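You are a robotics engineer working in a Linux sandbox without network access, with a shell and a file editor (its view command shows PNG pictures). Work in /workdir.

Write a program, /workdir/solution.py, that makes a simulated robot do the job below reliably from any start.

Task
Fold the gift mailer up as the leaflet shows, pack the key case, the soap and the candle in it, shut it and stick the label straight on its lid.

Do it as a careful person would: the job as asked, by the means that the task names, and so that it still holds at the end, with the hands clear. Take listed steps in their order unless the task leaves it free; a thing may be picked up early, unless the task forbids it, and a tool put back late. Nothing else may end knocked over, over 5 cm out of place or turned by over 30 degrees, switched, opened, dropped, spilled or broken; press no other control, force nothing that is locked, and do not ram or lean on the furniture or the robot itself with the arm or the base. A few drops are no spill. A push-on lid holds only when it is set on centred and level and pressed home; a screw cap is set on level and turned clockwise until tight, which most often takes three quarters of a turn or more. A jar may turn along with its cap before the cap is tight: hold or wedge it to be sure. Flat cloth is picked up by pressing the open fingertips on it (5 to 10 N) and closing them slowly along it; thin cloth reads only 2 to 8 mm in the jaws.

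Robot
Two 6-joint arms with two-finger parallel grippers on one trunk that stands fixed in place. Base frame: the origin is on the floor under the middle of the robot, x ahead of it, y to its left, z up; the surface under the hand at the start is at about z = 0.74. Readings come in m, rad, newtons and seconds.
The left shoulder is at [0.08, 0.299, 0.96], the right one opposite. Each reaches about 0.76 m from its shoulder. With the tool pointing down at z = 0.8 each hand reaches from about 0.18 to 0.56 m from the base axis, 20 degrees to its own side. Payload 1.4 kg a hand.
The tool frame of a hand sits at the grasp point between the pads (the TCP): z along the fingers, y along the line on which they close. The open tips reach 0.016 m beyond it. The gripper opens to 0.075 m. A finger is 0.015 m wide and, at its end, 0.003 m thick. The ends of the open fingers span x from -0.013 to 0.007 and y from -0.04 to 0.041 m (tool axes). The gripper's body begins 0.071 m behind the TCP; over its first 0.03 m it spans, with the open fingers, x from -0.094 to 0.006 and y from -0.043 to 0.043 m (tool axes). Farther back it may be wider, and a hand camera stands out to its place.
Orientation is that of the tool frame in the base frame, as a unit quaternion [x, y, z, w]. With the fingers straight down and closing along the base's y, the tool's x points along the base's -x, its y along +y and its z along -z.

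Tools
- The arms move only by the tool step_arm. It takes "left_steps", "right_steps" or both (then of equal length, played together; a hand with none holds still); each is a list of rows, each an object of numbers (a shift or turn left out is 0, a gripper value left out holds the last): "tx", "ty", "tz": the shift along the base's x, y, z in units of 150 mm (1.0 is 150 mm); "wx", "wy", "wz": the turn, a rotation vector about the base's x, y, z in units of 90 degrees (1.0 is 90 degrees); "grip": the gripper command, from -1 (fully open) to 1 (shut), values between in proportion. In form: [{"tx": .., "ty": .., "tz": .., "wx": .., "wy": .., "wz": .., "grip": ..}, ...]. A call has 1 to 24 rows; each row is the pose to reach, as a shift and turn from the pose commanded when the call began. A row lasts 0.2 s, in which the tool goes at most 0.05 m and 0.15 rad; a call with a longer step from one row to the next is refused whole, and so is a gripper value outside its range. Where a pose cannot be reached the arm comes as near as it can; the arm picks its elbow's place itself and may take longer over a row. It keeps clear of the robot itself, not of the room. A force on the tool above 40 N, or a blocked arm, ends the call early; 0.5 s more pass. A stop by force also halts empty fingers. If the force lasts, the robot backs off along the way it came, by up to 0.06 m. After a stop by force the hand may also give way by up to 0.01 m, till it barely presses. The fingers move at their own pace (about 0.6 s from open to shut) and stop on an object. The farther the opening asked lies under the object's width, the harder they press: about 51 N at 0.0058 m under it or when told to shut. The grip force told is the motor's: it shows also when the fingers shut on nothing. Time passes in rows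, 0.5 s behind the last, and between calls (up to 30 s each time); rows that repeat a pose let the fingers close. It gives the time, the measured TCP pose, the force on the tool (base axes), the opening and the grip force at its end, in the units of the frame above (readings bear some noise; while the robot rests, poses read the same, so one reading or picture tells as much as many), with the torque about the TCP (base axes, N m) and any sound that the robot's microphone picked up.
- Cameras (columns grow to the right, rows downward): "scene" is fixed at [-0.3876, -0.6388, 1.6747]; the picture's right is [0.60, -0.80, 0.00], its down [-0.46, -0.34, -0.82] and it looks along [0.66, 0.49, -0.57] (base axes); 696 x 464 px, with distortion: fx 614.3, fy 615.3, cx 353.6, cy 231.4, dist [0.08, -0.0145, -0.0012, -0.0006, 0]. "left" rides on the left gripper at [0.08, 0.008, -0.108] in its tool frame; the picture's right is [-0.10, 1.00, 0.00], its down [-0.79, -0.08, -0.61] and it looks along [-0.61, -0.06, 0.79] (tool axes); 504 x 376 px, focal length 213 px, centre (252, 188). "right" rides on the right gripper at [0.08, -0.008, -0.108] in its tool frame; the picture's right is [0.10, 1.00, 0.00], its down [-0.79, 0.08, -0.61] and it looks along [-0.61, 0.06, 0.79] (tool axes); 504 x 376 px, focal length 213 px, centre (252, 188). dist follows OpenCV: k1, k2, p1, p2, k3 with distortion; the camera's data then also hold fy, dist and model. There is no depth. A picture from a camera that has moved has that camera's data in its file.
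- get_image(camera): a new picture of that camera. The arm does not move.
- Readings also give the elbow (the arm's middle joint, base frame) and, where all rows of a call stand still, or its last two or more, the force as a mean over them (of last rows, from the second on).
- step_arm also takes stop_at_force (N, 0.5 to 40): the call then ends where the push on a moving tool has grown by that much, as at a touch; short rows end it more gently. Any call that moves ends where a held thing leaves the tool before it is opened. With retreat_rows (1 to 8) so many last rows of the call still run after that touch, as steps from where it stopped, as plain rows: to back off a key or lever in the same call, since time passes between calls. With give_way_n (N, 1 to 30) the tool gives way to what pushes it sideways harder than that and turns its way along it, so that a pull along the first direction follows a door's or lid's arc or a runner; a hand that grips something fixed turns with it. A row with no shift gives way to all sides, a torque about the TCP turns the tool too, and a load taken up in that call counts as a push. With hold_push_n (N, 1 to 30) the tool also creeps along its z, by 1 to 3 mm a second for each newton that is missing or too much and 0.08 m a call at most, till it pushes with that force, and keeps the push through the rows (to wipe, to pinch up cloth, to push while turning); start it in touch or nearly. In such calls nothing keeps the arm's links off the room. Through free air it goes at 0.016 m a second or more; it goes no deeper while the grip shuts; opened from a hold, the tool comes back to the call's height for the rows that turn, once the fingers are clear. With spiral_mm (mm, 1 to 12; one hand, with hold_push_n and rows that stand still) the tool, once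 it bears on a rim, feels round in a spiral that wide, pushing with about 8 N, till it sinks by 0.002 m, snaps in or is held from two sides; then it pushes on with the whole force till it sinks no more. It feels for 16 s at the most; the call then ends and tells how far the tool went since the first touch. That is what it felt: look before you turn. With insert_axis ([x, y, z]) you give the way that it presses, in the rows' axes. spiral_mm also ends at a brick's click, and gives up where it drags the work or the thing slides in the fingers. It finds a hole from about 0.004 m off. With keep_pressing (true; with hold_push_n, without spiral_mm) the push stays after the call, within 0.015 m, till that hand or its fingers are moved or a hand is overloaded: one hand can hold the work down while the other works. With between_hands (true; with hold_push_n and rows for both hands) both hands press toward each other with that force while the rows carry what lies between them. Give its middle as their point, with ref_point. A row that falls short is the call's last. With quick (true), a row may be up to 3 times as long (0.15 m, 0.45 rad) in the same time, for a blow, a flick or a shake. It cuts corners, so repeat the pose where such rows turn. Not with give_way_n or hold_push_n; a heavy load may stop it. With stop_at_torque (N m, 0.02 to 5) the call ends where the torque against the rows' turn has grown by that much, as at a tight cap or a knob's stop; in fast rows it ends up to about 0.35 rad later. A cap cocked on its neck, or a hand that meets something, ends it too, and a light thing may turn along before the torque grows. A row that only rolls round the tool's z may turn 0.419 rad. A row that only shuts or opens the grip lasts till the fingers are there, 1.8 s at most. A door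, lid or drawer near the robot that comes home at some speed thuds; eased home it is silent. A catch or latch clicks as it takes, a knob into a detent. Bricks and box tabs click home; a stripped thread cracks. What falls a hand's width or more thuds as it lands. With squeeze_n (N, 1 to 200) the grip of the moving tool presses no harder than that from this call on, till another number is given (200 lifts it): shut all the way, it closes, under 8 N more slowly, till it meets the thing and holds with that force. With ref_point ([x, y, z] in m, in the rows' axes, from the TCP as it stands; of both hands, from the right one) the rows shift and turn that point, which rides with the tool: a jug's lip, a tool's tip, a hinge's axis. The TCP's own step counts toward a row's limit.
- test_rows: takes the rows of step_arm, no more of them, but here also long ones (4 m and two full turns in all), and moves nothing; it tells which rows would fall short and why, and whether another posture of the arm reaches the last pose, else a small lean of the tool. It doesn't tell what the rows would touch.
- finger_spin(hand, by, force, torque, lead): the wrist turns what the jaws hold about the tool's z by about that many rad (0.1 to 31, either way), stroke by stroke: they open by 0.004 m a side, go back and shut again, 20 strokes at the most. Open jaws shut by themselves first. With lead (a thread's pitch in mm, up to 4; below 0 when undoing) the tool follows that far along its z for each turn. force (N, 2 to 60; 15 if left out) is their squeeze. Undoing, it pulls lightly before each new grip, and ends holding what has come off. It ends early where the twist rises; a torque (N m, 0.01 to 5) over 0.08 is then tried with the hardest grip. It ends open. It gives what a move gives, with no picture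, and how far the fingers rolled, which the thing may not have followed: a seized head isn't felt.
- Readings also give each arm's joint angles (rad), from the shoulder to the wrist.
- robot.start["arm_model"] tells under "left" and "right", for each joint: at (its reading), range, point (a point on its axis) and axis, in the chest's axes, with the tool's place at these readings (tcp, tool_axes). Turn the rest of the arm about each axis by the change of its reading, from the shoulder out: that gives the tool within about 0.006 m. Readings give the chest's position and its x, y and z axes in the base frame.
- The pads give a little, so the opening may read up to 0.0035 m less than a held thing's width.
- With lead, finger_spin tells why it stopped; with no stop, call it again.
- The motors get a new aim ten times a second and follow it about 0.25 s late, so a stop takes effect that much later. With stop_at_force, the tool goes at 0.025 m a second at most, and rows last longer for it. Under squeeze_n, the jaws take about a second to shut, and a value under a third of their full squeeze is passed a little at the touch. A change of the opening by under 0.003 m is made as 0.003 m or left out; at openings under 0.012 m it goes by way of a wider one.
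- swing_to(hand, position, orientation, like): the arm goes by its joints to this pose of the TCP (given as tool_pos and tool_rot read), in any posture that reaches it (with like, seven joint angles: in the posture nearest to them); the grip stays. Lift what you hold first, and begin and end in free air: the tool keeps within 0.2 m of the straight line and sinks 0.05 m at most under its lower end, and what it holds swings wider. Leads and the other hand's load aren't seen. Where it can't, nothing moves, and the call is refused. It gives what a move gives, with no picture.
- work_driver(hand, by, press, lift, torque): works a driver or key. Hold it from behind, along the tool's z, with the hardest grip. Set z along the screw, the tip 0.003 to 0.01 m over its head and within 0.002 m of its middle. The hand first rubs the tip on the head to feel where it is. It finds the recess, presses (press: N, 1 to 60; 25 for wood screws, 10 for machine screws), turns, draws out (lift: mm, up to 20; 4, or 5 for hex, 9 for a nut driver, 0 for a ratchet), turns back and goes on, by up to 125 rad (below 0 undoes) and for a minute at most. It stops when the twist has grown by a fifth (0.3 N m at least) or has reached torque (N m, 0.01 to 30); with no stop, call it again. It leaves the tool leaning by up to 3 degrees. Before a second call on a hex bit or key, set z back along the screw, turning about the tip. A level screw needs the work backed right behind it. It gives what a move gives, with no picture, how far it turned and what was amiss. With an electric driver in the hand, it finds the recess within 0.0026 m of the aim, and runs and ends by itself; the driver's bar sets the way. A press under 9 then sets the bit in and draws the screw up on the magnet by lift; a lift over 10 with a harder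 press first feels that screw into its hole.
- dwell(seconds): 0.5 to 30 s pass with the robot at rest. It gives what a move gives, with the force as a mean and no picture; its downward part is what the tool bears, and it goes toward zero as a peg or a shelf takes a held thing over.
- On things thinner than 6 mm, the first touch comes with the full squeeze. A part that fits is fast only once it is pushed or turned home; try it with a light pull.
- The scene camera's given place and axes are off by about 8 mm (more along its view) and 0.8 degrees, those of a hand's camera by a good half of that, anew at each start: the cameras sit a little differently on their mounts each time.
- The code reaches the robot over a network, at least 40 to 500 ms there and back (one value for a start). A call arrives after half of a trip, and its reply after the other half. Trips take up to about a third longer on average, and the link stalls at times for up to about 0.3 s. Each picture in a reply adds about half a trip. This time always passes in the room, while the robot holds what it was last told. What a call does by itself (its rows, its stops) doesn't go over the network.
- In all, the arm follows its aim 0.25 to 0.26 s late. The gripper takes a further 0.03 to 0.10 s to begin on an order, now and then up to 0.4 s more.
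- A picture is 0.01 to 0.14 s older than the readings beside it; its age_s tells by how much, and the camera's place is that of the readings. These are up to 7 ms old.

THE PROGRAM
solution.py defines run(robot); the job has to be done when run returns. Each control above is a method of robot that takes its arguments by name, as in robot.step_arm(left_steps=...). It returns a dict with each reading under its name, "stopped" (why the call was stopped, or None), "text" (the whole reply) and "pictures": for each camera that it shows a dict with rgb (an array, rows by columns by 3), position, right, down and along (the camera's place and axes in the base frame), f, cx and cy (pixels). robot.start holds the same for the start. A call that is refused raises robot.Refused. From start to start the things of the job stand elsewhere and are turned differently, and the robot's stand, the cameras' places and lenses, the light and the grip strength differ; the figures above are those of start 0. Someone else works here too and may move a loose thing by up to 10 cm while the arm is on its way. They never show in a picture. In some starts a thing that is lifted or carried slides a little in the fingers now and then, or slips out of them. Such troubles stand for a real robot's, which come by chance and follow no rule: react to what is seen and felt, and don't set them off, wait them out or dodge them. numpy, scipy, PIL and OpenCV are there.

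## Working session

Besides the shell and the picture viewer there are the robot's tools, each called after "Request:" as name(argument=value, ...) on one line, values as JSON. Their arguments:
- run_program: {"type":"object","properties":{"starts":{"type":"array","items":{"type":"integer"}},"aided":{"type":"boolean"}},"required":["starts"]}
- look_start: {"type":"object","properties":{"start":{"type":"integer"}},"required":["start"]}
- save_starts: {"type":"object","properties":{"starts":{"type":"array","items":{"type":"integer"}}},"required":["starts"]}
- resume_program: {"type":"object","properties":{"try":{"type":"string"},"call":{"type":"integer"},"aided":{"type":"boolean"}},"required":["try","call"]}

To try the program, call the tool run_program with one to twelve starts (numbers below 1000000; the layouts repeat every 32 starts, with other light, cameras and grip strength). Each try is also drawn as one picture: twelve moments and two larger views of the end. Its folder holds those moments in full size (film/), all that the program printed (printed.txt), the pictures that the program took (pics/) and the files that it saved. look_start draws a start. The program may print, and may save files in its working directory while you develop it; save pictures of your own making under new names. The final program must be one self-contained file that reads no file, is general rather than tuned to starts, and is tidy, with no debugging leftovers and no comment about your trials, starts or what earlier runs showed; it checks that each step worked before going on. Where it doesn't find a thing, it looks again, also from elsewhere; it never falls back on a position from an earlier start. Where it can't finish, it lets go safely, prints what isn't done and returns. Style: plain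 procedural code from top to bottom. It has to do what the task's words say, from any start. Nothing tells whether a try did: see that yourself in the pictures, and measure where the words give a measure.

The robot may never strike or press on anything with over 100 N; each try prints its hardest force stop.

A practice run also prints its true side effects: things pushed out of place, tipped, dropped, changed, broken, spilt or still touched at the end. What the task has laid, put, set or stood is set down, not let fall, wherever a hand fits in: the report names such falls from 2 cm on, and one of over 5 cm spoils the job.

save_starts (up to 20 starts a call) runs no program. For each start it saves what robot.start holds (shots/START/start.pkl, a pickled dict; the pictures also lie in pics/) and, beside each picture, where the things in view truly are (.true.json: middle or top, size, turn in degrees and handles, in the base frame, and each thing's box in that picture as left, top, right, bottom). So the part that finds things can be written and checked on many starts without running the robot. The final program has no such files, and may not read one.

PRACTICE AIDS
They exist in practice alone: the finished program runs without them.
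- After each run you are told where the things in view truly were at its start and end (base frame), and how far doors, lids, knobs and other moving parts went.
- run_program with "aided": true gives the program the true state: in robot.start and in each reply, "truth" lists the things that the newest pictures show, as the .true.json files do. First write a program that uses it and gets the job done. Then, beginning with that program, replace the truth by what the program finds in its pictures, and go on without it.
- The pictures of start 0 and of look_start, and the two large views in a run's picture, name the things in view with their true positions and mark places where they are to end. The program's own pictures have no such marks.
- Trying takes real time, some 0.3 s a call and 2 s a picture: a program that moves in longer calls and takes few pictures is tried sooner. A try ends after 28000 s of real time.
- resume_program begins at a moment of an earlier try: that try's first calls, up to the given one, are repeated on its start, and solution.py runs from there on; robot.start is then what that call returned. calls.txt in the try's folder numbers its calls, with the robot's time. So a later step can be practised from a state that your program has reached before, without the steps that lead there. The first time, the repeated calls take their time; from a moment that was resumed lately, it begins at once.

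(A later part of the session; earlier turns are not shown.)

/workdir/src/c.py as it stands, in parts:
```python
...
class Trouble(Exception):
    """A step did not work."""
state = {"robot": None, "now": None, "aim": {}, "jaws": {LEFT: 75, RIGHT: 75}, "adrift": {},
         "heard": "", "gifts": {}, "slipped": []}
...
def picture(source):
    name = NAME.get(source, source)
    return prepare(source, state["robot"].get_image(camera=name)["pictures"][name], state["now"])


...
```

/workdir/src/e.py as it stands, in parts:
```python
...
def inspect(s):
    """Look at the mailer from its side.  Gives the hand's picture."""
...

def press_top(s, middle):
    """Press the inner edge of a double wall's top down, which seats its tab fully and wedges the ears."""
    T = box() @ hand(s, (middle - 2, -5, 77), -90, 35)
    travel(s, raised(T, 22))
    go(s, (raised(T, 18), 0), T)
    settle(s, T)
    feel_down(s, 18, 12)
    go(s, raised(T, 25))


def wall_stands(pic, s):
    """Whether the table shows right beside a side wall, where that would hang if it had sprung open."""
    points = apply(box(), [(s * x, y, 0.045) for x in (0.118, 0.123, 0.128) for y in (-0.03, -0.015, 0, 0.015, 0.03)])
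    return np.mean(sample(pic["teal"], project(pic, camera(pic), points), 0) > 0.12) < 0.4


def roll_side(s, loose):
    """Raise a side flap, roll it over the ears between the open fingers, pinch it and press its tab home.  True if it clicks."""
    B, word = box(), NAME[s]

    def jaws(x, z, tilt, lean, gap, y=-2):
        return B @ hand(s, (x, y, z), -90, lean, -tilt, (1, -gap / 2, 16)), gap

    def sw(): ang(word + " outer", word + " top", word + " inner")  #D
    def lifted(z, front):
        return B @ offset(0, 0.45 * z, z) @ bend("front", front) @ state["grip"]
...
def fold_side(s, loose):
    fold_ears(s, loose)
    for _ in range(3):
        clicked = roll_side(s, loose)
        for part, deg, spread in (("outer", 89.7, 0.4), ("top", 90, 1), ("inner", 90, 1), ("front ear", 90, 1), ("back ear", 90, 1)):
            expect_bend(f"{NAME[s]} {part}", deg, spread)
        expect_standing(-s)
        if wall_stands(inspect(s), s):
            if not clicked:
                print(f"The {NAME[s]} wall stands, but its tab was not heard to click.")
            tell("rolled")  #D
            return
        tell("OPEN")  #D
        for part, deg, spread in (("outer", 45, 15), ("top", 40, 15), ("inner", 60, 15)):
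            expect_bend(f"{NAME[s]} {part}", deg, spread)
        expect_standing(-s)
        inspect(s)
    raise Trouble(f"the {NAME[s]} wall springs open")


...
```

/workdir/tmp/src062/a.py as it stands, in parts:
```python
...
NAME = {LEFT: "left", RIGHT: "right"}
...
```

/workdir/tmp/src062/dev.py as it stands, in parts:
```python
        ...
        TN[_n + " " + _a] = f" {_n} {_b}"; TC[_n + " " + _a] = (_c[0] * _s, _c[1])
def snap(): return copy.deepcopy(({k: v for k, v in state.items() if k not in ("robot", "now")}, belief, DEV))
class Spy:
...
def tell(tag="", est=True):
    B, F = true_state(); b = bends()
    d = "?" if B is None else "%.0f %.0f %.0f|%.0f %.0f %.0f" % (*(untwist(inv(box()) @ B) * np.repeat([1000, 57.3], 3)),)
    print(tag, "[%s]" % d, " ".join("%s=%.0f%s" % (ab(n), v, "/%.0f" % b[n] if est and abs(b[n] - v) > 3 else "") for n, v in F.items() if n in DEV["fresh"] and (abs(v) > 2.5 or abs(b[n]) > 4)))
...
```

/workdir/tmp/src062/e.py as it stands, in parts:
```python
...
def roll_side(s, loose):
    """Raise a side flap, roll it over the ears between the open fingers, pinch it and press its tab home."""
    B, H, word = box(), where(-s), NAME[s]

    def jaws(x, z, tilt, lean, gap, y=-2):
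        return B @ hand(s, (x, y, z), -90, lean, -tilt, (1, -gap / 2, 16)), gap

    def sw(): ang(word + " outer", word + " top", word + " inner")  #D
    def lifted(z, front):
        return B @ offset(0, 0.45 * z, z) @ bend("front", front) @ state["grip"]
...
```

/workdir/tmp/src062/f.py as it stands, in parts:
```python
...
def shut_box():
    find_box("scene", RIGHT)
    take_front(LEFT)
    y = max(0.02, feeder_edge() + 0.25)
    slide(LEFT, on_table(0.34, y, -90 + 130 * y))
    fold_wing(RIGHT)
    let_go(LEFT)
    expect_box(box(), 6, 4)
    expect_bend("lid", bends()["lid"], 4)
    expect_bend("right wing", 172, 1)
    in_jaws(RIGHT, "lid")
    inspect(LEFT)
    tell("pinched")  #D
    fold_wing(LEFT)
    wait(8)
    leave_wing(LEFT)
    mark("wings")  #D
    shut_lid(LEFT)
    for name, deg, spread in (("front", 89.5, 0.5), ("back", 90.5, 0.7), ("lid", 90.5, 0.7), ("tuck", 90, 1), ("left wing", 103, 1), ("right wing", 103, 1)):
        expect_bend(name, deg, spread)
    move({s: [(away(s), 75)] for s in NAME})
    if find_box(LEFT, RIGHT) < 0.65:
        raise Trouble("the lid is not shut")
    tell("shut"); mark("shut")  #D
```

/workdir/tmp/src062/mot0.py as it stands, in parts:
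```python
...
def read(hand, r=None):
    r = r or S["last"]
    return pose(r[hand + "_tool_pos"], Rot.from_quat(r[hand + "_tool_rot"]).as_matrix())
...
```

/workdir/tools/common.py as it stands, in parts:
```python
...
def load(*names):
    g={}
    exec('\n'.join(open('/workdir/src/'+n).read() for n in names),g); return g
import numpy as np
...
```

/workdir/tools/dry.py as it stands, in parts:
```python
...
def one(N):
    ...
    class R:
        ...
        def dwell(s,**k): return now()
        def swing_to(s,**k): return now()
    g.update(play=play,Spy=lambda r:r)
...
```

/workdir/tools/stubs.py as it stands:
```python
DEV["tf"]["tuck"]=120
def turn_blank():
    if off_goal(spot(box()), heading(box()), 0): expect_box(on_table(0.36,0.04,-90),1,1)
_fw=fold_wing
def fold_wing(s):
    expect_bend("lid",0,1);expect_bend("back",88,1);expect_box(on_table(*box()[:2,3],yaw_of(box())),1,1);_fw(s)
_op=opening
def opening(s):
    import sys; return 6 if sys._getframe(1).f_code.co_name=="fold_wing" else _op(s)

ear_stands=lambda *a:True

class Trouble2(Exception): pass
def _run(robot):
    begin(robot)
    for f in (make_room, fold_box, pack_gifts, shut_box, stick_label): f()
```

```bash
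cd /workdir && python3 - <<'EOF'
def sub(f,a,b,n=1):
    s=open('/workdir/src/'+f).read();assert s.count(a)>=1,(f,a);open('/workdir/src/'+f,'w').write(s.replace(a,b) if n==0 else s.replace(a,b,n))
sub('dev.py','def snap():','''import builtins as _b
def print(*a, **k):
    with open("dbg.txt", "a") as f: _b.print(*a, **k, file=f)
    if a and (DEV.get("loud") or re.match(r"[A-Z][a-z]* [a-z]|\\[\\(|SHORT|FAILED|OPEN", str(a[0]))): _b.print(*a, **k)
def snap():''')
sub('e.py','''        clicked = roll_side(s, loose)
''','''        roll_side(s, loose)
''')
sub('e.py','''        if wall_stands(inspect(s), s):
            if not clicked:
                print(f"The {NAME[s]} wall stands, but its tab was not heard to click.")
            tell("rolled")  #D
''','''        stands = wall_stands(inspect(s), s)
        if stands and "click" not in state["heard"]:
            print("No click yet")  #D
            press_top(s, 85)
            stands = wall_stands(inspect(s), s)
        if stands:
            tell("rolled")  #D
''')
sub('e.py','''    press_top(s, middle)
    return "click" in state["heard"]
''','''    press_top(s, middle)
''')
sub('e.py','press its tab home.  True if it clicks."""','press its tab home."""')
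sub('f.py','''        raise Trouble("the lid is not shut")
''','''        raise Trouble("the lid is not shut")
    if not all(wall_stands(picture(s), s) for s in NAME):
        raise Trouble("a side wall has sprung open")
''')
EOF
echo 'wall_stands=lambda *a:True' >> tools/stubs.py; sed -i 's/def swing_to(s,\*\*k): return now()/def swing_to(s,**k): return now()/' tools/dry.py; tools/b.sh && time python3 tools/dry.py 2 8 2>&1 | tail -20
```

```text
built
1111 1 slack -0.00 J6:-0.00  [2, 8] 2 | move({LEFT: [backed(aimed(LEFT), 35)], RIGHT: [pose(0.04 * aimed(LEFT)
1250 1 feeder 15.71  [8] 1 | move({s: [jaws(200, 45, 50, 22, 0, 5), jaws(184, 72, 50, 30, 0)], -s: 
1373 1 feeder 12.20  [8] 1 | go(s, wing_jaws(s, L, 160, 78, 58, 138), wing_jaws(s, L, 126, 78, 58, 
1374 1 feeder 11.69  [8] 1 | go(s, *map(push, (0, 20, 40, 60, 80, 105, 130)), step=8)
1390 1 slack 0.06 J6:0.06  [8] 1 | go(s, wing_jaws(s, L, 48, 20, 45), wing_jaws(s, L, 90, 5, 60), wing_ja
1798 hands 19.00 f-/tip- [2, 8] 2 | go(RIGHT, at(3, 0, 0, 12), at(3, 0, 45, 12), step=2)
1800 hands 24.00 rail/f- [2] 1 | travel(RIGHT, away(RIGHT))
dry done
real	0m28.679s
user	0m54.648s
sys	0m0.134s
```

Request:
run_program(starts=[34,40,48,37,38,41,42,43,45,47,49,50], aided=true)

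```text
start 34: the program ran to its end; ended at 354 s after 244 calls; force stops 0; side effects: gift box front is still touched; picture: runs/063_start34/film.png
truly, at the start (base frame, m): gift mailer middle [0.467, -0.006, 0.741], turned -172.0 degrees; key case middle [0.645, 0.223, 0.748], turned 25.0 degrees; gift mailer inside top [0.468, -0.01, 0.743], turned -172.0 degrees; soap middle [0.367, 0.237, 0.748], turned -67.0 degrees; candle middle [0.548, 0.293, 0.749], turned 170.0 degrees; label middle [0.562, -0.402, 0.815], turned -117.0 degrees; gift mailer right front ear middle [0.349, 0.063, 0.741], turned to -0.0 degrees (shut 90.0, open 0.0); gift mailer front wall middle [0.455, 0.079, 0.741], turned to 0.0 degrees (shut 90.0, open 0.0); gift mailer right inner wall middle [0.272, -0.033, 0.741], turned to -0.0 degrees (shut 90.0, open 0.0); gift mailer right wall top middle [0.308, -0.028, 0.741], turned to -0.0 degrees (shut 90.0, open 0.0); gift mailer right outer wall middle [0.346, -0.023, 0.741], turned to -0.0 degrees (shut 90.0, open 0.0); gift mailer right back ear middle [0.373, -0.104, 0.741], turned to 0.0 degrees (shut 90.0, open 0.0); gift mailer right lid wing middle [0.39, -0.188, 0.741], turned to 0.0 degrees (shut 90.0, open 0.0); gift mailer left front ear middle [0.562, 0.093, 0.741], turned to -0.0 degrees (shut 90.0, open 0.0); gift mailer back wall middle [0.48, -0.091, 0.741], turned to -0.0 degrees (shut 90.0, open 0.0); gift mailer lid middle [0.491, -0.174, 0.741], turned to -0.0 degrees (shut 90.0, open 0.0)
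truly, at the end (base frame, m): gift mailer middle [0.446, 0.027, 0.752], turned -43.0 degrees; key case middle [0.429, 0.558, 0.748], turned 35.0 degrees; gift mailer inside top [0.448, 0.03, 0.753], turned -43.0 degrees; soap middle [0.337, 0.453, 0.748], turned 29.0 degrees; candle middle [0.483, 0.455, 0.749], turned -173.0 degrees; label middle [0.562, -0.402, 0.815], turned -117.0 degrees; gift mailer right front ear middle [0.468, -0.107, 0.77], turned to 0.0 degrees (shut 90.0, open 0.0); gift mailer front wall middle [0.389, -0.034, 0.77], turned to 3.1 degrees (shut 90.0, open 0.0); gift mailer right outer wall middle [0.536, -0.057, 0.752], turned to 0.5 degrees (shut 90.0, open 0.0); gift mailer right wall top middle [0.564, -0.082, 0.752], turned to 0.6 degrees (shut 90.0, open 0.0); gift mailer left front ear middle [0.311, 0.04, 0.771], turned to 0.0 degrees (shut 90.0, open 0.0); gift mailer right inner wall middle [0.591, -0.107, 0.753], turned to 0.8 degrees (shut 90.0, open 0.0); gift mailer back wall middle [0.485, 0.07, 0.776], turned to 87.9 degrees (shut 90.0, open 0.0); gift mailer right back ear middle [0.569, 0.006, 0.771], turned to -28.8 degrees (shut 90.0, open 0.0); gift mailer right lid wing middle [0.575, 0.015, 0.857], turned to 1.2 degrees (shut 90.0, open 0.0); gift mailer left outer wall middle [0.355, 0.111, 0.753], turned to 0.1 degrees (shut 90.0, open 0.0)
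truly, parts that move: gift mailer right front ear turns from 90 (shut) to 0 (open) degrees: -0 at the start, -0 to -0 on the way, 0 at the end; gift mailer front wall turns from 90 (shut) to 0 (open) degrees: 0 at the start, -9 to 17.9 on the way, 3.1 at the end; gift mailer right inner wall turns from 90 (shut) to 0 (open) degrees: -0 at the start, -0 to 4.8 on the way, 0.8 at the end; gift mailer right wall top turns from 90 (shut) to 0 (open) degrees: -0 at the start, -0 to 5.3 on the way, 0.6 at the end; gift mailer right outer wall turns from 90 (shut) to 0 (open) degrees: -0 at the start, -1.3 to 12.6 on the way, 0.5 at the end; gift mailer right back ear turns from 90 (shut) to 0 (open) degrees: 0 at the start, -37.2 to 0.5 on the way, -28.8 at the end; gift mailer right lid wing turns from 90 (shut) to 0 (open) degrees: 0 at the start, 0 to 1.3 on the way, 1.2 at the end; gift mailer left front ear turns from 90 (shut) to 0 (open) degrees: -0 at the start, -0 to -0 on the way, 0 at the end
Stopped because the right hand cannot reach [ 0.4 -0.1  1. ].  Not done: folding the mailer, packing the gifts, shutting the lid, sticking the label on.
[('fold_box', 1340), ('crease_back_wall', 1111), ('move', 642), ('command_for', 588)] 169
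The right hand could not be drawn back: the right hand cannot reach [ 0.4 -0.1  0.8].

start 40: the program ran to its end; ended at 406 s after 239 calls; force stops 0; side effects: gift label feed is still touched; gift box front is still touched; picture: runs/063_start40/film.png
truly, at the start (base frame, m): gift mailer middle [0.481, 0.203, 0.741], turned 95.0 degrees; key case middle [0.345, 0.467, 0.748], turned -170.0 degrees; gift mailer inside top [0.477, 0.203, 0.743], turned 95.0 degrees; soap middle [0.332, 0.374, 0.748], turned 135.0 degrees; candle middle [0.479, 0.528, 0.749], turned -120.0 degrees; label middle [0.429, -0.271, 0.815], turned -112.0 degrees; gift mailer left lid wing middle [0.321, 0.086, 0.741], turned to 0.0 degrees (shut 90.0, open 0.0); gift mailer tuck flap middle [0.231, 0.18, 0.741], turned to -0.0 degrees (shut 90.0, open 0.0); gift mailer lid middle [0.311, 0.187, 0.741], turned to -0.0 degrees (shut 90.0, open 0.0); gift mailer left back ear middle [0.407, 0.088, 0.741], turned to 0.0 degrees (shut 90.0, open 0.0); gift mailer back wall middle [0.395, 0.195, 0.741], turned to -0.0 degrees (shut 90.0, open 0.0); gift mailer right lid wing middle [0.302, 0.289, 0.741], turned to 0.0 degrees (shut 90.0, open 0.0); gift mailer right inner wall middle [0.462, 0.4, 0.741], turned to -0.0 degrees (shut 90.0, open 0.0); gift mailer right back ear middle [0.386, 0.303, 0.741], turned to 0.0 degrees (shut 90.0, open 0.0); gift mailer left outer wall middle [0.492, 0.081, 0.741], turned to -0.0 degrees (shut 90.0, open 0.0); gift mailer left wall top middle [0.496, 0.043, 0.741], turned to -0.0 degrees (shut 90.0, open 0.0)
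truly, at the end (base frame, m): gift mailer middle [0.452, 0.022, 0.782], turned -45.0 degrees; key case middle [0.345, 0.467, 0.748], turned -170.0 degrees; gift mailer inside top [0.455, 0.025, 0.781], turned -45.0 degrees; soap middle [0.35, 0.564, 0.748], turned -137.0 degrees; candle middle [0.479, 0.528, 0.749], turned -120.0 degrees; label middle [0.429, -0.271, 0.815], turned -112.0 degrees; gift mailer right front ear middle [0.476, -0.105, 0.828], turned to 0.3 degrees (shut 90.0, open 0.0); gift mailer front wall middle [0.4, -0.029, 0.828], turned to -0.8 degrees (shut 90.0, open 0.0); gift mailer right outer wall middle [0.538, -0.066, 0.783], turned to 0.2 degrees (shut 90.0, open 0.0); gift mailer right wall top middle [0.565, -0.093, 0.783], turned to 0.9 degrees (shut 90.0, open 0.0); gift mailer left front ear middle [0.325, 0.049, 0.827], turned to -0.0 degrees (shut 90.0, open 0.0); gift mailer right inner wall middle [0.591, -0.119, 0.784], turned to 0.9 degrees (shut 90.0, open 0.0); label feeder middle [0.464, -0.285, 0.777], turned -112.0 degrees; gift mailer right back ear middle [0.58, 0.0, 0.767], turned to -27.9 degrees (shut 90.0, open 0.0); gift mailer back wall middle [0.502, 0.071, 0.776], turned to 70.7 degrees (shut 90.0, open 0.0); gift mailer left outer wall middle [0.365, 0.109, 0.78], turned to -1.9 degrees (shut 90.0, open 0.0)
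truly, parts that move: gift mailer left lid wing turns from 90 (shut) to 0 (open) degrees: 0 at the start, -2.9 to 6 on the way, -1.3 at the end; gift mailer tuck flap turns from 90 (shut) to 0 (open) degrees: -0 at the start, -0.1 to 0.7 on the way, 0.7 at the end; gift mailer lid turns from 90 (shut) to 0 (open) degrees: -0 at the start, -20.1 to 24.1 on the way, -4.6 at the end; gift mailer left back ear turns from 90 (shut) to 0 (open) degrees: 0 at the start, -68.7 to 0.1 on the way, -34.6 at the end; gift mailer back wall turns from 90 (shut) to 0 (open) degrees: -0 at the start, -0.1 to 96.8 on the way, 70.7 at the end; gift mailer right lid wing turns from 90 (shut) to 0 (open) degrees: 0 at the start, 0 to 1.3 on the way, 1.2 at the end; gift mailer right inner wall turns from 90 (shut) to 0 (open) degrees: -0 at the start, -0 to 3.1 on the way, 0.9 at the end; gift mailer right back ear turns from 90 (shut) to 0 (open) degrees: 0 at the start, -34.5 to 0.4 on the way, -27.9 at the end
Stopped because the right hand cannot reach [ 0.4 -0.1  1. ].  Not done: folding the mailer, packing the gifts, shutting the lid, sticking the label on.
[('fold_box', 1340), ('crease_back_wall', 1111), ('move', 642), ('command_for', 588)] 189
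SHORT 239  row 1 (row 1: the arm can't take that pose from this posture; short by 0.0
The right hand could not be drawn back: the right hand cannot reach [ 0.4 -0.1  0.8].

start 48: the program ran to its end; ended at 419 s after 230 calls; force stops 0; side effects: gift box front is still touched; gift label feed is still touched; picture: runs/063_start48/film.png
truly, at the start (base frame, m): gift mailer middle [0.463, -0.096, 0.741], turned 30.0 degrees; key case middle [0.395, 0.369, 0.748], turned 85.0 degrees; gift mailer inside top [0.461, -0.093, 0.743], turned 30.0 degrees; soap middle [0.601, 0.339, 0.748], turned 111.0 degrees; candle middle [0.446, 0.258, 0.749], turned -54.0 degrees; label middle [0.383, -0.355, 0.815], turned -90.0 degrees; gift mailer tuck flap middle [0.336, 0.121, 0.741], turned to -0.0 degrees (shut 90.0, open 0.0); gift mailer left back ear middle [0.327, -0.078, 0.741], turned to 0.0 degrees (shut 90.0, open 0.0); gift mailer lid middle [0.377, 0.051, 0.741], turned to -0.0 degrees (shut 90.0, open 0.0); gift mailer right lid wing middle [0.465, 0.102, 0.741], turned to 0.0 degrees (shut 90.0, open 0.0); gift mailer left outer wall middle [0.357, -0.158, 0.741], turned to -0.0 degrees (shut 90.0, open 0.0); gift mailer left wall top middle [0.324, -0.177, 0.741], turned to -0.0 degrees (shut 90.0, open 0.0); gift mailer left inner wall middle [0.292, -0.196, 0.741], turned to -0.0 degrees (shut 90.0, open 0.0); gift mailer left lid wing middle [0.289, -0.001, 0.741], turned to 0.0 degrees (shut 90.0, open 0.0); gift mailer back wall middle [0.419, -0.022, 0.741], turned to -0.0 degrees (shut 90.0, open 0.0); gift mailer left front ear middle [0.413, -0.223, 0.741], turned to -0.0 degrees (shut 90.0, open 0.0)
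truly, at the end (base frame, m): gift mailer middle [0.461, 0.019, 0.76], turned -46.0 degrees; key case middle [0.4, 0.449, 0.748], turned 23.0 degrees; gift mailer inside top [0.464, 0.022, 0.761], turned -46.0 degrees; soap middle [0.507, 0.506, 0.748], turned -156.0 degrees; candle middle [0.355, 0.559, 0.749], turned -2.0 degrees; label middle [0.383, -0.355, 0.815], turned -90.0 degrees; gift mailer right front ear middle [0.478, -0.115, 0.783], turned to 0.0 degrees (shut 90.0, open 0.0); gift mailer front wall middle [0.402, -0.039, 0.784], turned to -0.6 degrees (shut 90.0, open 0.0); gift mailer right outer wall middle [0.547, -0.069, 0.759], turned to -0.3 degrees (shut 90.0, open 0.0); gift mailer right wall top middle [0.573, -0.097, 0.759], turned to 0.8 degrees (shut 90.0, open 0.0); gift mailer left front ear middle [0.328, 0.039, 0.785], turned to -0.0 degrees (shut 90.0, open 0.0); gift mailer right inner wall middle [0.599, -0.123, 0.759], turned to 0.9 degrees (shut 90.0, open 0.0); gift mailer right back ear middle [0.588, -0.007, 0.768], turned to -15.7 degrees (shut 90.0, open 0.0); gift mailer back wall middle [0.511, 0.067, 0.774], turned to 71.9 degrees (shut 90.0, open 0.0); gift mailer left outer wall middle [0.375, 0.107, 0.76], turned to -1.9 degrees (shut 90.0, open 0.0); gift mailer right lid wing middle [0.618, 0.027, 0.841], turned to 1.1 degrees (shut 90.0, open 0.0)
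truly, parts that move: gift mailer tuck flap turns from 90 (shut) to 0 (open) degrees: -0 at the start, -0 to 0.8 on the way, 0.8 at the end; gift mailer left back ear turns from 90 (shut) to 0 (open) degrees: 0 at the start, -52.1 to 0.1 on the way, -26.5 at the end; gift mailer lid turns from 90 (shut) to 0 (open) degrees: -0 at the start, -19 to 26.3 on the way, -3.2 at the end; gift mailer right lid wing turns from 90 (shut) to 0 (open) degrees: 0 at the start, 0 to 1.3 on the way, 1.1 at the end; gift mailer left outer wall turns from 90 (shut) to 0 (open) degrees: -0 at the start, -1.9 to 12.6 on the way, -1.9 at the end; gift mailer left wall top turns from 90 (shut) to 0 (open) degrees: -0 at the start, -2.2 to 13.3 on the way, -1.5 at the end; gift mailer left inner wall turns from 90 (shut) to 0 (open) degrees: -0 at the start, -2.4 to 13.5 on the way, -1.6 at the end; gift mailer left lid wing turns from 90 (shut) to 0 (open) degrees: 0 at the start, -2.6 to 5.5 on the way, -1.4 at the end
Stopped because the right hand cannot reach [ 0.4 -0.1  1. ].  Not done: folding the mailer, packing the gifts, shutting the lid, sticking the label on.
[('fold_box', 1340), ('crease_back_wall', 1111), ('move', 642), ('command_for', 588)] 159
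The right hand could not be drawn back: the right hand cannot reach [ 0.4 -0.1  0.8].

start 37: the program ran to its end; ended at 807 s after 498 calls; force stops 0; side effects: none; picture: runs/063_start37/film.png
truly, at the start (base frame, m): gift mailer middle [0.414, -0.116, 0.741], turned -89.0 degrees; key case middle [0.344, 0.245, 0.748], turned 83.0 degrees; gift mailer inside top [0.418, -0.116, 0.743], turned -89.0 degrees; soap middle [0.564, 0.192, 0.748], turned -46.0 degrees; candle middle [0.441, 0.399, 0.749], turned 160.0 degrees; label middle [0.502, -0.415, 0.815], turned -96.0 degrees; gift mailer front wall middle [0.328, -0.117, 0.741], turned to 0.0 degrees (shut 90.0, open 0.0); gift mailer right front ear middle [0.331, -0.225, 0.741], turned to -0.0 degrees (shut 90.0, open 0.0); gift mailer left front ear middle [0.328, -0.009, 0.741], turned to -0.0 degrees (shut 90.0, open 0.0); gift mailer right outer wall middle [0.415, -0.239, 0.741], turned to -0.0 degrees (shut 90.0, open 0.0); gift mailer right wall top middle [0.416, -0.277, 0.741], turned to -0.0 degrees (shut 90.0, open 0.0); gift mailer left outer wall middle [0.412, 0.007, 0.741], turned to -0.0 degrees (shut 90.0, open 0.0); gift mailer back wall middle [0.5, -0.115, 0.741], turned to -0.0 degrees (shut 90.0, open 0.0); gift mailer left inner wall middle [0.412, 0.082, 0.741], turned to -0.0 degrees (shut 90.0, open 0.0); gift mailer right inner wall middle [0.416, -0.314, 0.741], turned to -0.0 degrees (shut 90.0, open 0.0); gift mailer left wall top middle [0.412, 0.045, 0.741], turned to -0.0 degrees (shut 90.0, open 0.0)
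truly, at the end (base frame, m): label middle [0.449, 0.036, 0.81], turned -64.0 degrees; label feeder middle [0.54, -0.419, 0.777], turned -96.0 degrees; gift mailer left outer wall middle [0.399, 0.136, 0.776], turned to 89.6 degrees (shut 90.0, open 0.0)
truly, parts that move: gift mailer front wall turns from 90 (shut) to 0 (open) degrees: 0 at the start, -9.8 to 89.5 on the way, 89.3 at the end; gift mailer right front ear turns from 90 (shut) to 0 (open) degrees: -0 at the start, -0 to 172 on the way, 89.5 at the end; gift mailer left front ear turns from 90 (shut) to 0 (open) degrees: -0 at the start, -0 to 172 on the way, 89.4 at the end; gift mailer right outer wall turns from 90 (shut) to 0 (open) degrees: -0 at the start, -1.4 to 90.5 on the way, 89.6 at the end; gift mailer right wall top turns from 90 (shut) to 0 (open) degrees: -0 at the start, -0 to 98.9 on the way, 92.5 at the end; gift mailer left outer wall turns from 90 (shut) to 0 (open) degrees: -0 at the start, -1.3 to 91.4 on the way, 89.6 at the end; gift mailer back wall turns from 90 (shut) to 0 (open) degrees: -0 at the start, -0 to 97.2 on the way, 91.1 at the end; gift mailer left inner wall turns from 90 (shut) to 0 (open) degrees: -0 at the start, -2.5 to 110.2 on the way, 89.8 at the end
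No click yet
OPEN [0 0 1|-1 -0 -0] fr=83 rbe=-17 ba=84/95 lfe=88 li=65/90
The mailer is folded, packed, shut and labelled.

start 38: the program ran to its end; ended at 236 s after 130 calls; force stops 0; side effects: gift box left inner is still touched; picture: runs/063_start38/film.png
truly, at the start (base frame, m): gift mailer middle [0.352, 0.099, 0.741], turned -125.0 degrees; key case middle [0.255, 0.297, 0.748], turned 90.0 degrees; gift mailer inside top [0.355, 0.097, 0.743], turned -125.0 degrees; soap middle [0.598, 0.379, 0.748], turned -8.0 degrees; candle middle [0.323, 0.426, 0.749], turned -84.0 degrees; label middle [0.284, -0.25, 0.815], turned -116.0 degrees; gift mailer left front ear middle [0.344, 0.236, 0.741], turned to -0.0 degrees (shut 90.0, open 0.0); gift mailer right outer wall middle [0.282, -0.002, 0.741], turned to -0.0 degrees (shut 90.0, open 0.0); gift mailer right wall top middle [0.261, -0.033, 0.741], turned to -0.0 degrees (shut 90.0, open 0.0); gift mailer right inner wall middle [0.24, -0.064, 0.741], turned to -0.0 degrees (shut 90.0, open 0.0); gift mailer front wall middle [0.282, 0.148, 0.741], turned to 0.0 degrees (shut 90.0, open 0.0); gift mailer right front ear middle [0.221, 0.058, 0.741], turned to -0.0 degrees (shut 90.0, open 0.0); gift mailer right back ear middle [0.361, -0.038, 0.741], turned to 0.0 degrees (shut 90.0, open 0.0); gift mailer left outer wall middle [0.422, 0.2, 0.741], turned to -0.0 degrees (shut 90.0, open 0.0); gift mailer left wall top middle [0.443, 0.231, 0.741], turned to -0.0 degrees (shut 90.0, open 0.0); gift mailer left inner wall middle [0.464, 0.262, 0.741], turned to -0.0 degrees (shut 90.0, open 0.0)
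truly, at the end (base frame, m): gift mailer middle [0.32, 0.065, 0.748], turned -82.0 degrees; key case middle [0.402, 0.559, 0.748], turned -142.0 degrees; gift mailer inside top [0.324, 0.065, 0.75], turned -82.0 degrees; soap middle [0.509, 0.454, 0.748], turned 19.0 degrees; candle middle [0.353, 0.452, 0.749], turned -76.0 degrees; label middle [0.284, -0.25, 0.815], turned -116.0 degrees; gift mailer left inner wall middle [0.292, 0.259, 0.772], turned to 3.3 degrees (shut 90.0, open 0.0); gift mailer left wall top middle [0.297, 0.223, 0.763], turned to 3.5 degrees (shut 90.0, open 0.0); gift mailer left outer wall middle [0.303, 0.186, 0.757], turned to 4.9 degrees (shut 90.0, open 0.0); gift mailer left back ear middle [0.388, 0.183, 0.754], turned to 0.0 degrees (shut 90.0, open 0.0); gift mailer left front ear middle [0.221, 0.16, 0.754], turned to 0.0 degrees (shut 90.0, open 0.0); gift mailer left lid wing middle [0.474, 0.19, 0.753], turned to 0.1 degrees (shut 90.0, open 0.0); gift mailer back wall middle [0.405, 0.077, 0.748], turned to 0.0 degrees (shut 90.0, open 0.0); gift mailer front wall middle [0.235, 0.053, 0.748], turned to 0.1 degrees (shut 90.0, open 0.0); gift mailer lid middle [0.489, 0.089, 0.748], turned to -0.0 degrees (shut 90.0, open 0.0); label feeder middle [0.318, -0.266, 0.777], turned -116.0 degrees
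truly, parts that move: gift mailer left front ear turns from 90 (shut) to 0 (open) degrees: -0 at the start, -0 to -0 on the way, 0 at the end; gift mailer right outer wall turns from 90 (shut) to 0 (open) degrees: -0 at the start, -0 to 1.5 on the way, 1.5 at the end; gift mailer right wall top turns from 90 (shut) to 0 (open) degrees: -0 at the start, -0.9 to -0 on the way, -0.9 at the end; gift mailer right inner wall turns from 90 (shut) to 0 (open) degrees: -0 at the start, -0 to 0.9 on the way, 0.9 at the end; gift mailer front wall turns from 90 (shut) to 0 (open) degrees: 0 at the start, 0 to 0.1 on the way, 0.1 at the end; gift mailer right front ear turns from 90 (shut) to 0 (open) degrees: -0 at the start, -0 to 0.3 on the way, 0.3 at the end; gift mailer right back ear turns from 90 (shut) to 0 (open) degrees: 0 at the start, 0 to 0.3 on the way, 0.3 at the end; gift mailer left outer wall turns from 90 (shut) to 0 (open) degrees: -0 at the start, -0 to 10.7 on the way, 4.9 at the end
SHORT 126  row 12 (row 12: the arm would meet the robot's body; short by 0.004 m and 
Stopped because the robot refused a move (row 1 steps farther than a row can; nothing moved).  Not done: folding the mailer, packing the gifts, shutting the lid, sticking the label on.
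[('fold_box', 1339), ('take_blank', 1066), ('take_flap', 1017), ('go', 649)] 126
SHORT 127  row 1 (row 1: the arm would meet the robot's body; short by 0.02 m and 0.0
The left hand could not be drawn back: an arm cannot get to where it is needed.

start 41: the program ran to its end; ended at 785 s after 473 calls; force stops 0; side effects: none; picture: runs/063_start41/film.png
truly, at the start (base frame, m): gift mailer middle [0.353, 0.012, 0.741], turned -91.0 degrees; key case middle [0.653, 0.314, 0.748], turned 112.0 degrees; gift mailer inside top [0.357, 0.012, 0.743], turned -91.0 degrees; soap middle [0.425, 0.365, 0.748], turned 13.0 degrees; candle middle [0.485, 0.252, 0.749], turned -59.0 degrees; label middle [0.29, -0.354, 0.815], turned -105.0 degrees; gift mailer right outer wall middle [0.35, -0.111, 0.741], turned to -0.0 degrees (shut 90.0, open 0.0); gift mailer right front ear middle [0.266, -0.093, 0.741], turned to -0.0 degrees (shut 90.0, open 0.0); gift mailer right wall top middle [0.349, -0.149, 0.741], turned to -0.0 degrees (shut 90.0, open 0.0); gift mailer front wall middle [0.268, 0.014, 0.741], turned to 0.0 degrees (shut 90.0, open 0.0); gift mailer right inner wall middle [0.348, -0.185, 0.741], turned to -0.0 degrees (shut 90.0, open 0.0); gift mailer right back ear middle [0.435, -0.098, 0.741], turned to 0.0 degrees (shut 90.0, open 0.0); gift mailer back wall middle [0.44, 0.01, 0.741], turned to -0.0 degrees (shut 90.0, open 0.0); gift mailer right lid wing middle [0.521, -0.094, 0.741], turned to 0.0 degrees (shut 90.0, open 0.0); gift mailer left front ear middle [0.272, 0.122, 0.741], turned to -0.0 degrees (shut 90.0, open 0.0); gift mailer left outer wall middle [0.357, 0.135, 0.741], turned to -0.0 degrees (shut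 90.0, open 0.0)
truly, at the end (base frame, m): gift mailer middle [0.428, 0.064, 0.741], turned -59.0 degrees; label middle [0.438, 0.046, 0.81], turned -61.0 degrees; label feeder middle [0.327, -0.364, 0.777], turned -105.0 degrees; gift mailer left wall top middle [0.384, 0.137, 0.811], turned to 89.2 degrees (shut 90.0, open 0.0); gift mailer left outer wall middle [0.382, 0.14, 0.776], turned to 89.6 degrees (shut 90.0, open 0.0); gift mailer left lid wing middle [0.393, 0.126, 0.784], turned to 102.4 degrees (shut 90.0, open 0.0)
truly, parts that move: gift mailer right outer wall turns from 90 (shut) to 0 (open) degrees: -0 at the start, -1.4 to 90.5 on the way, 89.6 at the end; gift mailer right front ear turns from 90 (shut) to 0 (open) degrees: -0 at the start, -0 to 172 on the way, 89.5 at the end; gift mailer right wall top turns from 90 (shut) to 0 (open) degrees: -0 at the start, -0 to 99 on the way, 92.4 at the end; gift mailer front wall turns from 90 (shut) to 0 (open) degrees: 0 at the start, -10.1 to 89.5 on the way, 89.3 at the end; gift mailer right inner wall turns from 90 (shut) to 0 (open) degrees: -0 at the start, -0 to 102.3 on the way, 87 at the end; gift mailer right back ear turns from 90 (shut) to 0 (open) degrees: 0 at the start, -35.5 to 172 on the way, 90 at the end; gift mailer back wall turns from 90 (shut) to 0 (open) degrees: -0 at the start, -0.1 to 97.4 on the way, 91.1 at the end; gift mailer right lid wing turns from 90 (shut) to 0 (open) degrees: 0 at the start, 0 to 172 on the way, 103.1 at the end
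OPEN [-3 1 1|-0 0 -0] lfe=95/90 fr=83 ba=85/95 rbe=-18
The mailer is folded, packed, shut and labelled.

start 42: the program ran to its end; ended at 309 s after 200 calls; force stops 0; side effects: gift box front is still touched; picture: runs/063_start42/film.png
truly, at the start (base frame, m): gift mailer middle [0.361, -0.027, 0.741], turned -71.0 degrees; key case middle [0.428, 0.368, 0.748], turned 158.0 degrees; gift mailer inside top [0.365, -0.026, 0.743], turned -71.0 degrees; soap middle [0.412, 0.246, 0.748], turned 176.0 degrees; candle middle [0.524, 0.258, 0.749], turned 3.0 degrees; label middle [0.454, -0.392, 0.815], turned -102.0 degrees; gift mailer front wall middle [0.28, -0.055, 0.741], turned to 0.0 degrees (shut 90.0, open 0.0); gift mailer left front ear middle [0.246, 0.047, 0.741], turned to -0.0 degrees (shut 90.0, open 0.0); gift mailer right front ear middle [0.317, -0.157, 0.741], turned to -0.0 degrees (shut 90.0, open 0.0); gift mailer left outer wall middle [0.32, 0.089, 0.741], turned to -0.0 degrees (shut 90.0, open 0.0); gift mailer right outer wall middle [0.402, -0.143, 0.741], turned to -0.0 degrees (shut 90.0, open 0.0); gift mailer left wall top middle [0.308, 0.125, 0.741], turned to -0.0 degrees (shut 90.0, open 0.0); gift mailer back wall middle [0.443, 0.002, 0.741], turned to -0.0 degrees (shut 90.0, open 0.0); gift mailer left back ear middle [0.405, 0.103, 0.741], turned to 0.0 degrees (shut 90.0, open 0.0); gift mailer left inner wall middle [0.296, 0.16, 0.741], turned to -0.0 degrees (shut 90.0, open 0.0); gift mailer right wall top middle [0.415, -0.179, 0.741], turned to -0.0 degrees (shut 90.0, open 0.0)
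truly, at the end (base frame, m): gift mailer middle [0.447, 0.016, 0.752], turned -45.0 degrees; key case middle [0.44, 0.449, 0.748], turned -159.0 degrees; gift mailer inside top [0.45, 0.019, 0.753], turned -45.0 degrees; soap middle [0.349, 0.509, 0.748], turned -145.0 degrees; candle middle [0.494, 0.56, 0.749], turned 44.0 degrees; label middle [0.454, -0.392, 0.815], turned -102.0 degrees; gift mailer right front ear middle [0.465, -0.119, 0.771], turned to 0.0 degrees (shut 90.0, open 0.0); gift mailer front wall middle [0.388, -0.043, 0.772], turned to 4.6 degrees (shut 90.0, open 0.0); gift mailer right outer wall middle [0.534, -0.071, 0.752], turned to 0.5 degrees (shut 90.0, open 0.0); gift mailer right wall top middle [0.561, -0.098, 0.752], turned to 0.6 degrees (shut 90.0, open 0.0); gift mailer left front ear middle [0.313, 0.034, 0.772], turned to -0.0 degrees (shut 90.0, open 0.0); gift mailer back wall middle [0.488, 0.057, 0.776], turned to 88.7 degrees (shut 90.0, open 0.0); gift mailer right inner wall middle [0.587, -0.124, 0.753], turned to 0.8 degrees (shut 90.0, open 0.0); gift mailer right lid wing middle [0.575, -0.002, 0.857], turned to 1.2 degrees (shut 90.0, open 0.0); gift mailer lid middle [0.503, 0.071, 0.858], turned to -2.6 degrees (shut 90.0, open 0.0); gift mailer left outer wall middle [0.36, 0.103, 0.753], turned to -0.1 degrees (shut 90.0, open 0.0)
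truly, parts that move: gift mailer front wall turns from 90 (shut) to 0 (open) degrees: 0 at the start, -9.3 to 19.6 on the way, 4.6 at the end; gift mailer left front ear turns from 90 (shut) to 0 (open) degrees: -0 at the start, -0 to -0 on the way, -0 at the end; gift mailer right front ear turns from 90 (shut) to 0 (open) degrees: -0 at the start, -0 to -0 on the way, 0 at the end; gift mailer left outer wall turns from 90 (shut) to 0 (open) degrees: -0 at the start, -1.5 to 12 on the way, -0.1 at the end; gift mailer right outer wall turns from 90 (shut) to 0 (open) degrees: -0 at the start, -1.4 to 13.7 on the way, 0.5 at the end; gift mailer left wall top turns from 90 (shut) to 0 (open) degrees: -0 at the start, -2.1 to 12.5 on the way, -1.5 at the end; gift mailer back wall turns from 90 (shut) to 0 (open) degrees: -0 at the start, -0 to 98.6 on the way, 88.7 at the end; gift mailer left back ear turns from 90 (shut) to 0 (open) degrees: 0 at the start, -71.1 to 0.1 on the way, -38.2 at the end
Stopped because the right hand cannot reach [ 0.4 -0.1  1. ].  Not done: folding the mailer, packing the gifts, shutting the lid, sticking the label on.
[('fold_box', 1340), ('crease_back_wall', 1111), ('move', 642), ('command_for', 588)] 124
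The right hand could not be drawn back: the right hand cannot reach [ 0.4 -0.1  0.8].

start 43: the program ran to its end; ended at 968 s after 448 calls; force stops 0; side effects: none; picture: runs/063_start43/film.png
truly, at the start (base frame, m): gift mailer middle [0.464, 0.027, 0.741], turned -104.0 degrees; key case middle [0.62, 0.368, 0.748], turned 164.0 degrees; gift mailer inside top [0.468, 0.026, 0.743], turned -104.0 degrees; soap middle [0.405, 0.405, 0.748], turned 95.0 degrees; candle middle [0.484, 0.346, 0.749], turned -18.0 degrees; label middle [0.56, -0.335, 0.815], turned -123.0 degrees; gift mailer right front ear middle [0.357, -0.058, 0.741], turned to -0.0 degrees (shut 90.0, open 0.0); gift mailer front wall middle [0.381, 0.047, 0.741], turned to 0.0 degrees (shut 90.0, open 0.0); gift mailer right outer wall middle [0.435, -0.092, 0.741], turned to -0.0 degrees (shut 90.0, open 0.0); gift mailer right wall top middle [0.426, -0.129, 0.741], turned to -0.0 degrees (shut 90.0, open 0.0); gift mailer right inner wall middle [0.418, -0.165, 0.741], turned to -0.0 degrees (shut 90.0, open 0.0); gift mailer left front ear middle [0.407, 0.152, 0.741], turned to -0.0 degrees (shut 90.0, open 0.0); gift mailer right back ear middle [0.521, -0.097, 0.741], turned to 0.0 degrees (shut 90.0, open 0.0); gift mailer back wall middle [0.548, 0.007, 0.741], turned to -0.0 degrees (shut 90.0, open 0.0); gift mailer left outer wall middle [0.493, 0.147, 0.741], turned to -0.0 degrees (shut 90.0, open 0.0); gift mailer left wall top middle [0.502, 0.184, 0.741], turned to -0.0 degrees (shut 90.0, open 0.0)
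truly, at the end (base frame, m): label middle [0.446, 0.04, 0.811], turned -59.0 degrees; gift mailer left wall top middle [0.39, 0.13, 0.81], turned to 91.8 degrees (shut 90.0, open 0.0); gift mailer left outer wall middle [0.388, 0.133, 0.776], turned to 89.6 degrees (shut 90.0, open 0.0); gift mailer left lid wing middle [0.399, 0.119, 0.784], turned to 102.5 degrees (shut 90.0, open 0.0); label feeder middle [0.592, -0.355, 0.777], turned -123.0 degrees
truly, parts that move: gift mailer right front ear turns from 90 (shut) to 0 (open) degrees: -0 at the start, -0 to 172 on the way, 89.8 at the end; gift mailer front wall turns from 90 (shut) to 0 (open) degrees: 0 at the start, -9.2 to 89.9 on the way, 89.3 at the end; gift mailer right outer wall turns from 90 (shut) to 0 (open) degrees: -0 at the start, -1.4 to 90.6 on the way, 89.6 at the end; gift mailer right wall top turns from 90 (shut) to 0 (open) degrees: -0 at the start, -0.2 to 99 on the way, 89.2 at the end; gift mailer right inner wall turns from 90 (shut) to 0 (open) degrees: -0 at the start, -0 to 109.5 on the way, 90.2 at the end; gift mailer left front ear turns from 90 (shut) to 0 (open) degrees: -0 at the start, -0 to 172 on the way, 89.6 at the end; gift mailer right back ear turns from 90 (shut) to 0 (open) degrees: 0 at the start, -18.5 to 172 on the way, 90 at the end; gift mailer back wall turns from 90 (shut) to 0 (open) degrees: -0 at the start, -0.2 to 98.1 on the way, 91.1 at the end
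The mailer is folded, packed, shut and labelled.

start 45: the program ran to its end; ended at 746 s after 446 calls; force stops 0; side effects: none; picture: runs/063_start45/film.png
truly, at the start (base frame, m): gift mailer middle [0.387, 0.0, 0.741], turned -65.0 degrees; key case middle [0.411, 0.332, 0.748], turned 5.0 degrees; gift mailer inside top [0.391, 0.001, 0.743], turned -65.0 degrees; soap middle [0.641, 0.354, 0.748], turned -138.0 degrees; candle middle [0.594, 0.242, 0.749], turned 72.0 degrees; label middle [0.397, -0.33, 0.815], turned -115.0 degrees; gift mailer front wall middle [0.31, -0.037, 0.741], turned to 0.0 degrees (shut 90.0, open 0.0); gift mailer right front ear middle [0.357, -0.134, 0.741], turned to -0.0 degrees (shut 90.0, open 0.0); gift mailer left inner wall middle [0.303, 0.179, 0.741], turned to -0.0 degrees (shut 90.0, open 0.0); gift mailer left wall top middle [0.318, 0.145, 0.741], turned to -0.0 degrees (shut 90.0, open 0.0); gift mailer right outer wall middle [0.44, -0.112, 0.741], turned to -0.0 degrees (shut 90.0, open 0.0); gift mailer left outer wall middle [0.335, 0.111, 0.741], turned to -0.0 degrees (shut 90.0, open 0.0); gift mailer left back ear middle [0.418, 0.133, 0.741], turned to 0.0 degrees (shut 90.0, open 0.0); gift mailer right wall top middle [0.456, -0.146, 0.741], turned to -0.0 degrees (shut 90.0, open 0.0); gift mailer left front ear middle [0.265, 0.061, 0.741], turned to -0.0 degrees (shut 90.0, open 0.0); gift mailer right inner wall middle [0.471, -0.179, 0.741], turned to -0.0 degrees (shut 90.0, open 0.0)
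truly, at the end (base frame, m): label middle [0.437, 0.038, 0.81], turned -58.0 degrees; label feeder middle [0.432, -0.346, 0.777], turned -115.0 degrees; gift mailer left wall top middle [0.381, 0.128, 0.811], turned to 90.1 degrees (shut 90.0, open 0.0); gift mailer left outer wall middle [0.379, 0.131, 0.776], turned to 89.6 degrees (shut 90.0, open 0.0); gift mailer left inner wall middle [0.383, 0.125, 0.777], turned to 89.3 degrees (shut 90.0, open 0.0)
truly, parts that move: gift mailer front wall turns from 90 (shut) to 0 (open) degrees: 0 at the start, -8.7 to 89.7 on the way, 89.3 at the end; gift mailer right front ear turns from 90 (shut) to 0 (open) degrees: -0 at the start, -0 to 172 on the way, 89.5 at the end; gift mailer left inner wall turns from 90 (shut) to 0 (open) degrees: -0 at the start, -2.4 to 110.1 on the way, 89.3 at the end; gift mailer left wall top turns from 90 (shut) to 0 (open) degrees: -0 at the start, -2.2 to 95.8 on the way, 90.1 at the end; gift mailer right outer wall turns from 90 (shut) to 0 (open) degrees: -0 at the start, -1.4 to 90.5 on the way, 89.6 at the end; gift mailer left outer wall turns from 90 (shut) to 0 (open) degrees: -0 at the start, -1.5 to 90.8 on the way, 89.6 at the end; gift mailer left back ear turns from 90 (shut) to 0 (open) degrees: 0 at the start, -73.8 to 172 on the way, 89.5 at the end; gift mailer right wall top turns from 90 (shut) to 0 (open) degrees: -0 at the start, -0 to 99 on the way, 91.4 at the end
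The mailer is folded, packed, shut and labelled.

start 47: the program ran to its end; ended at 789 s after 451 calls; force stops 0; side effects: none; picture: runs/063_start47/film.png
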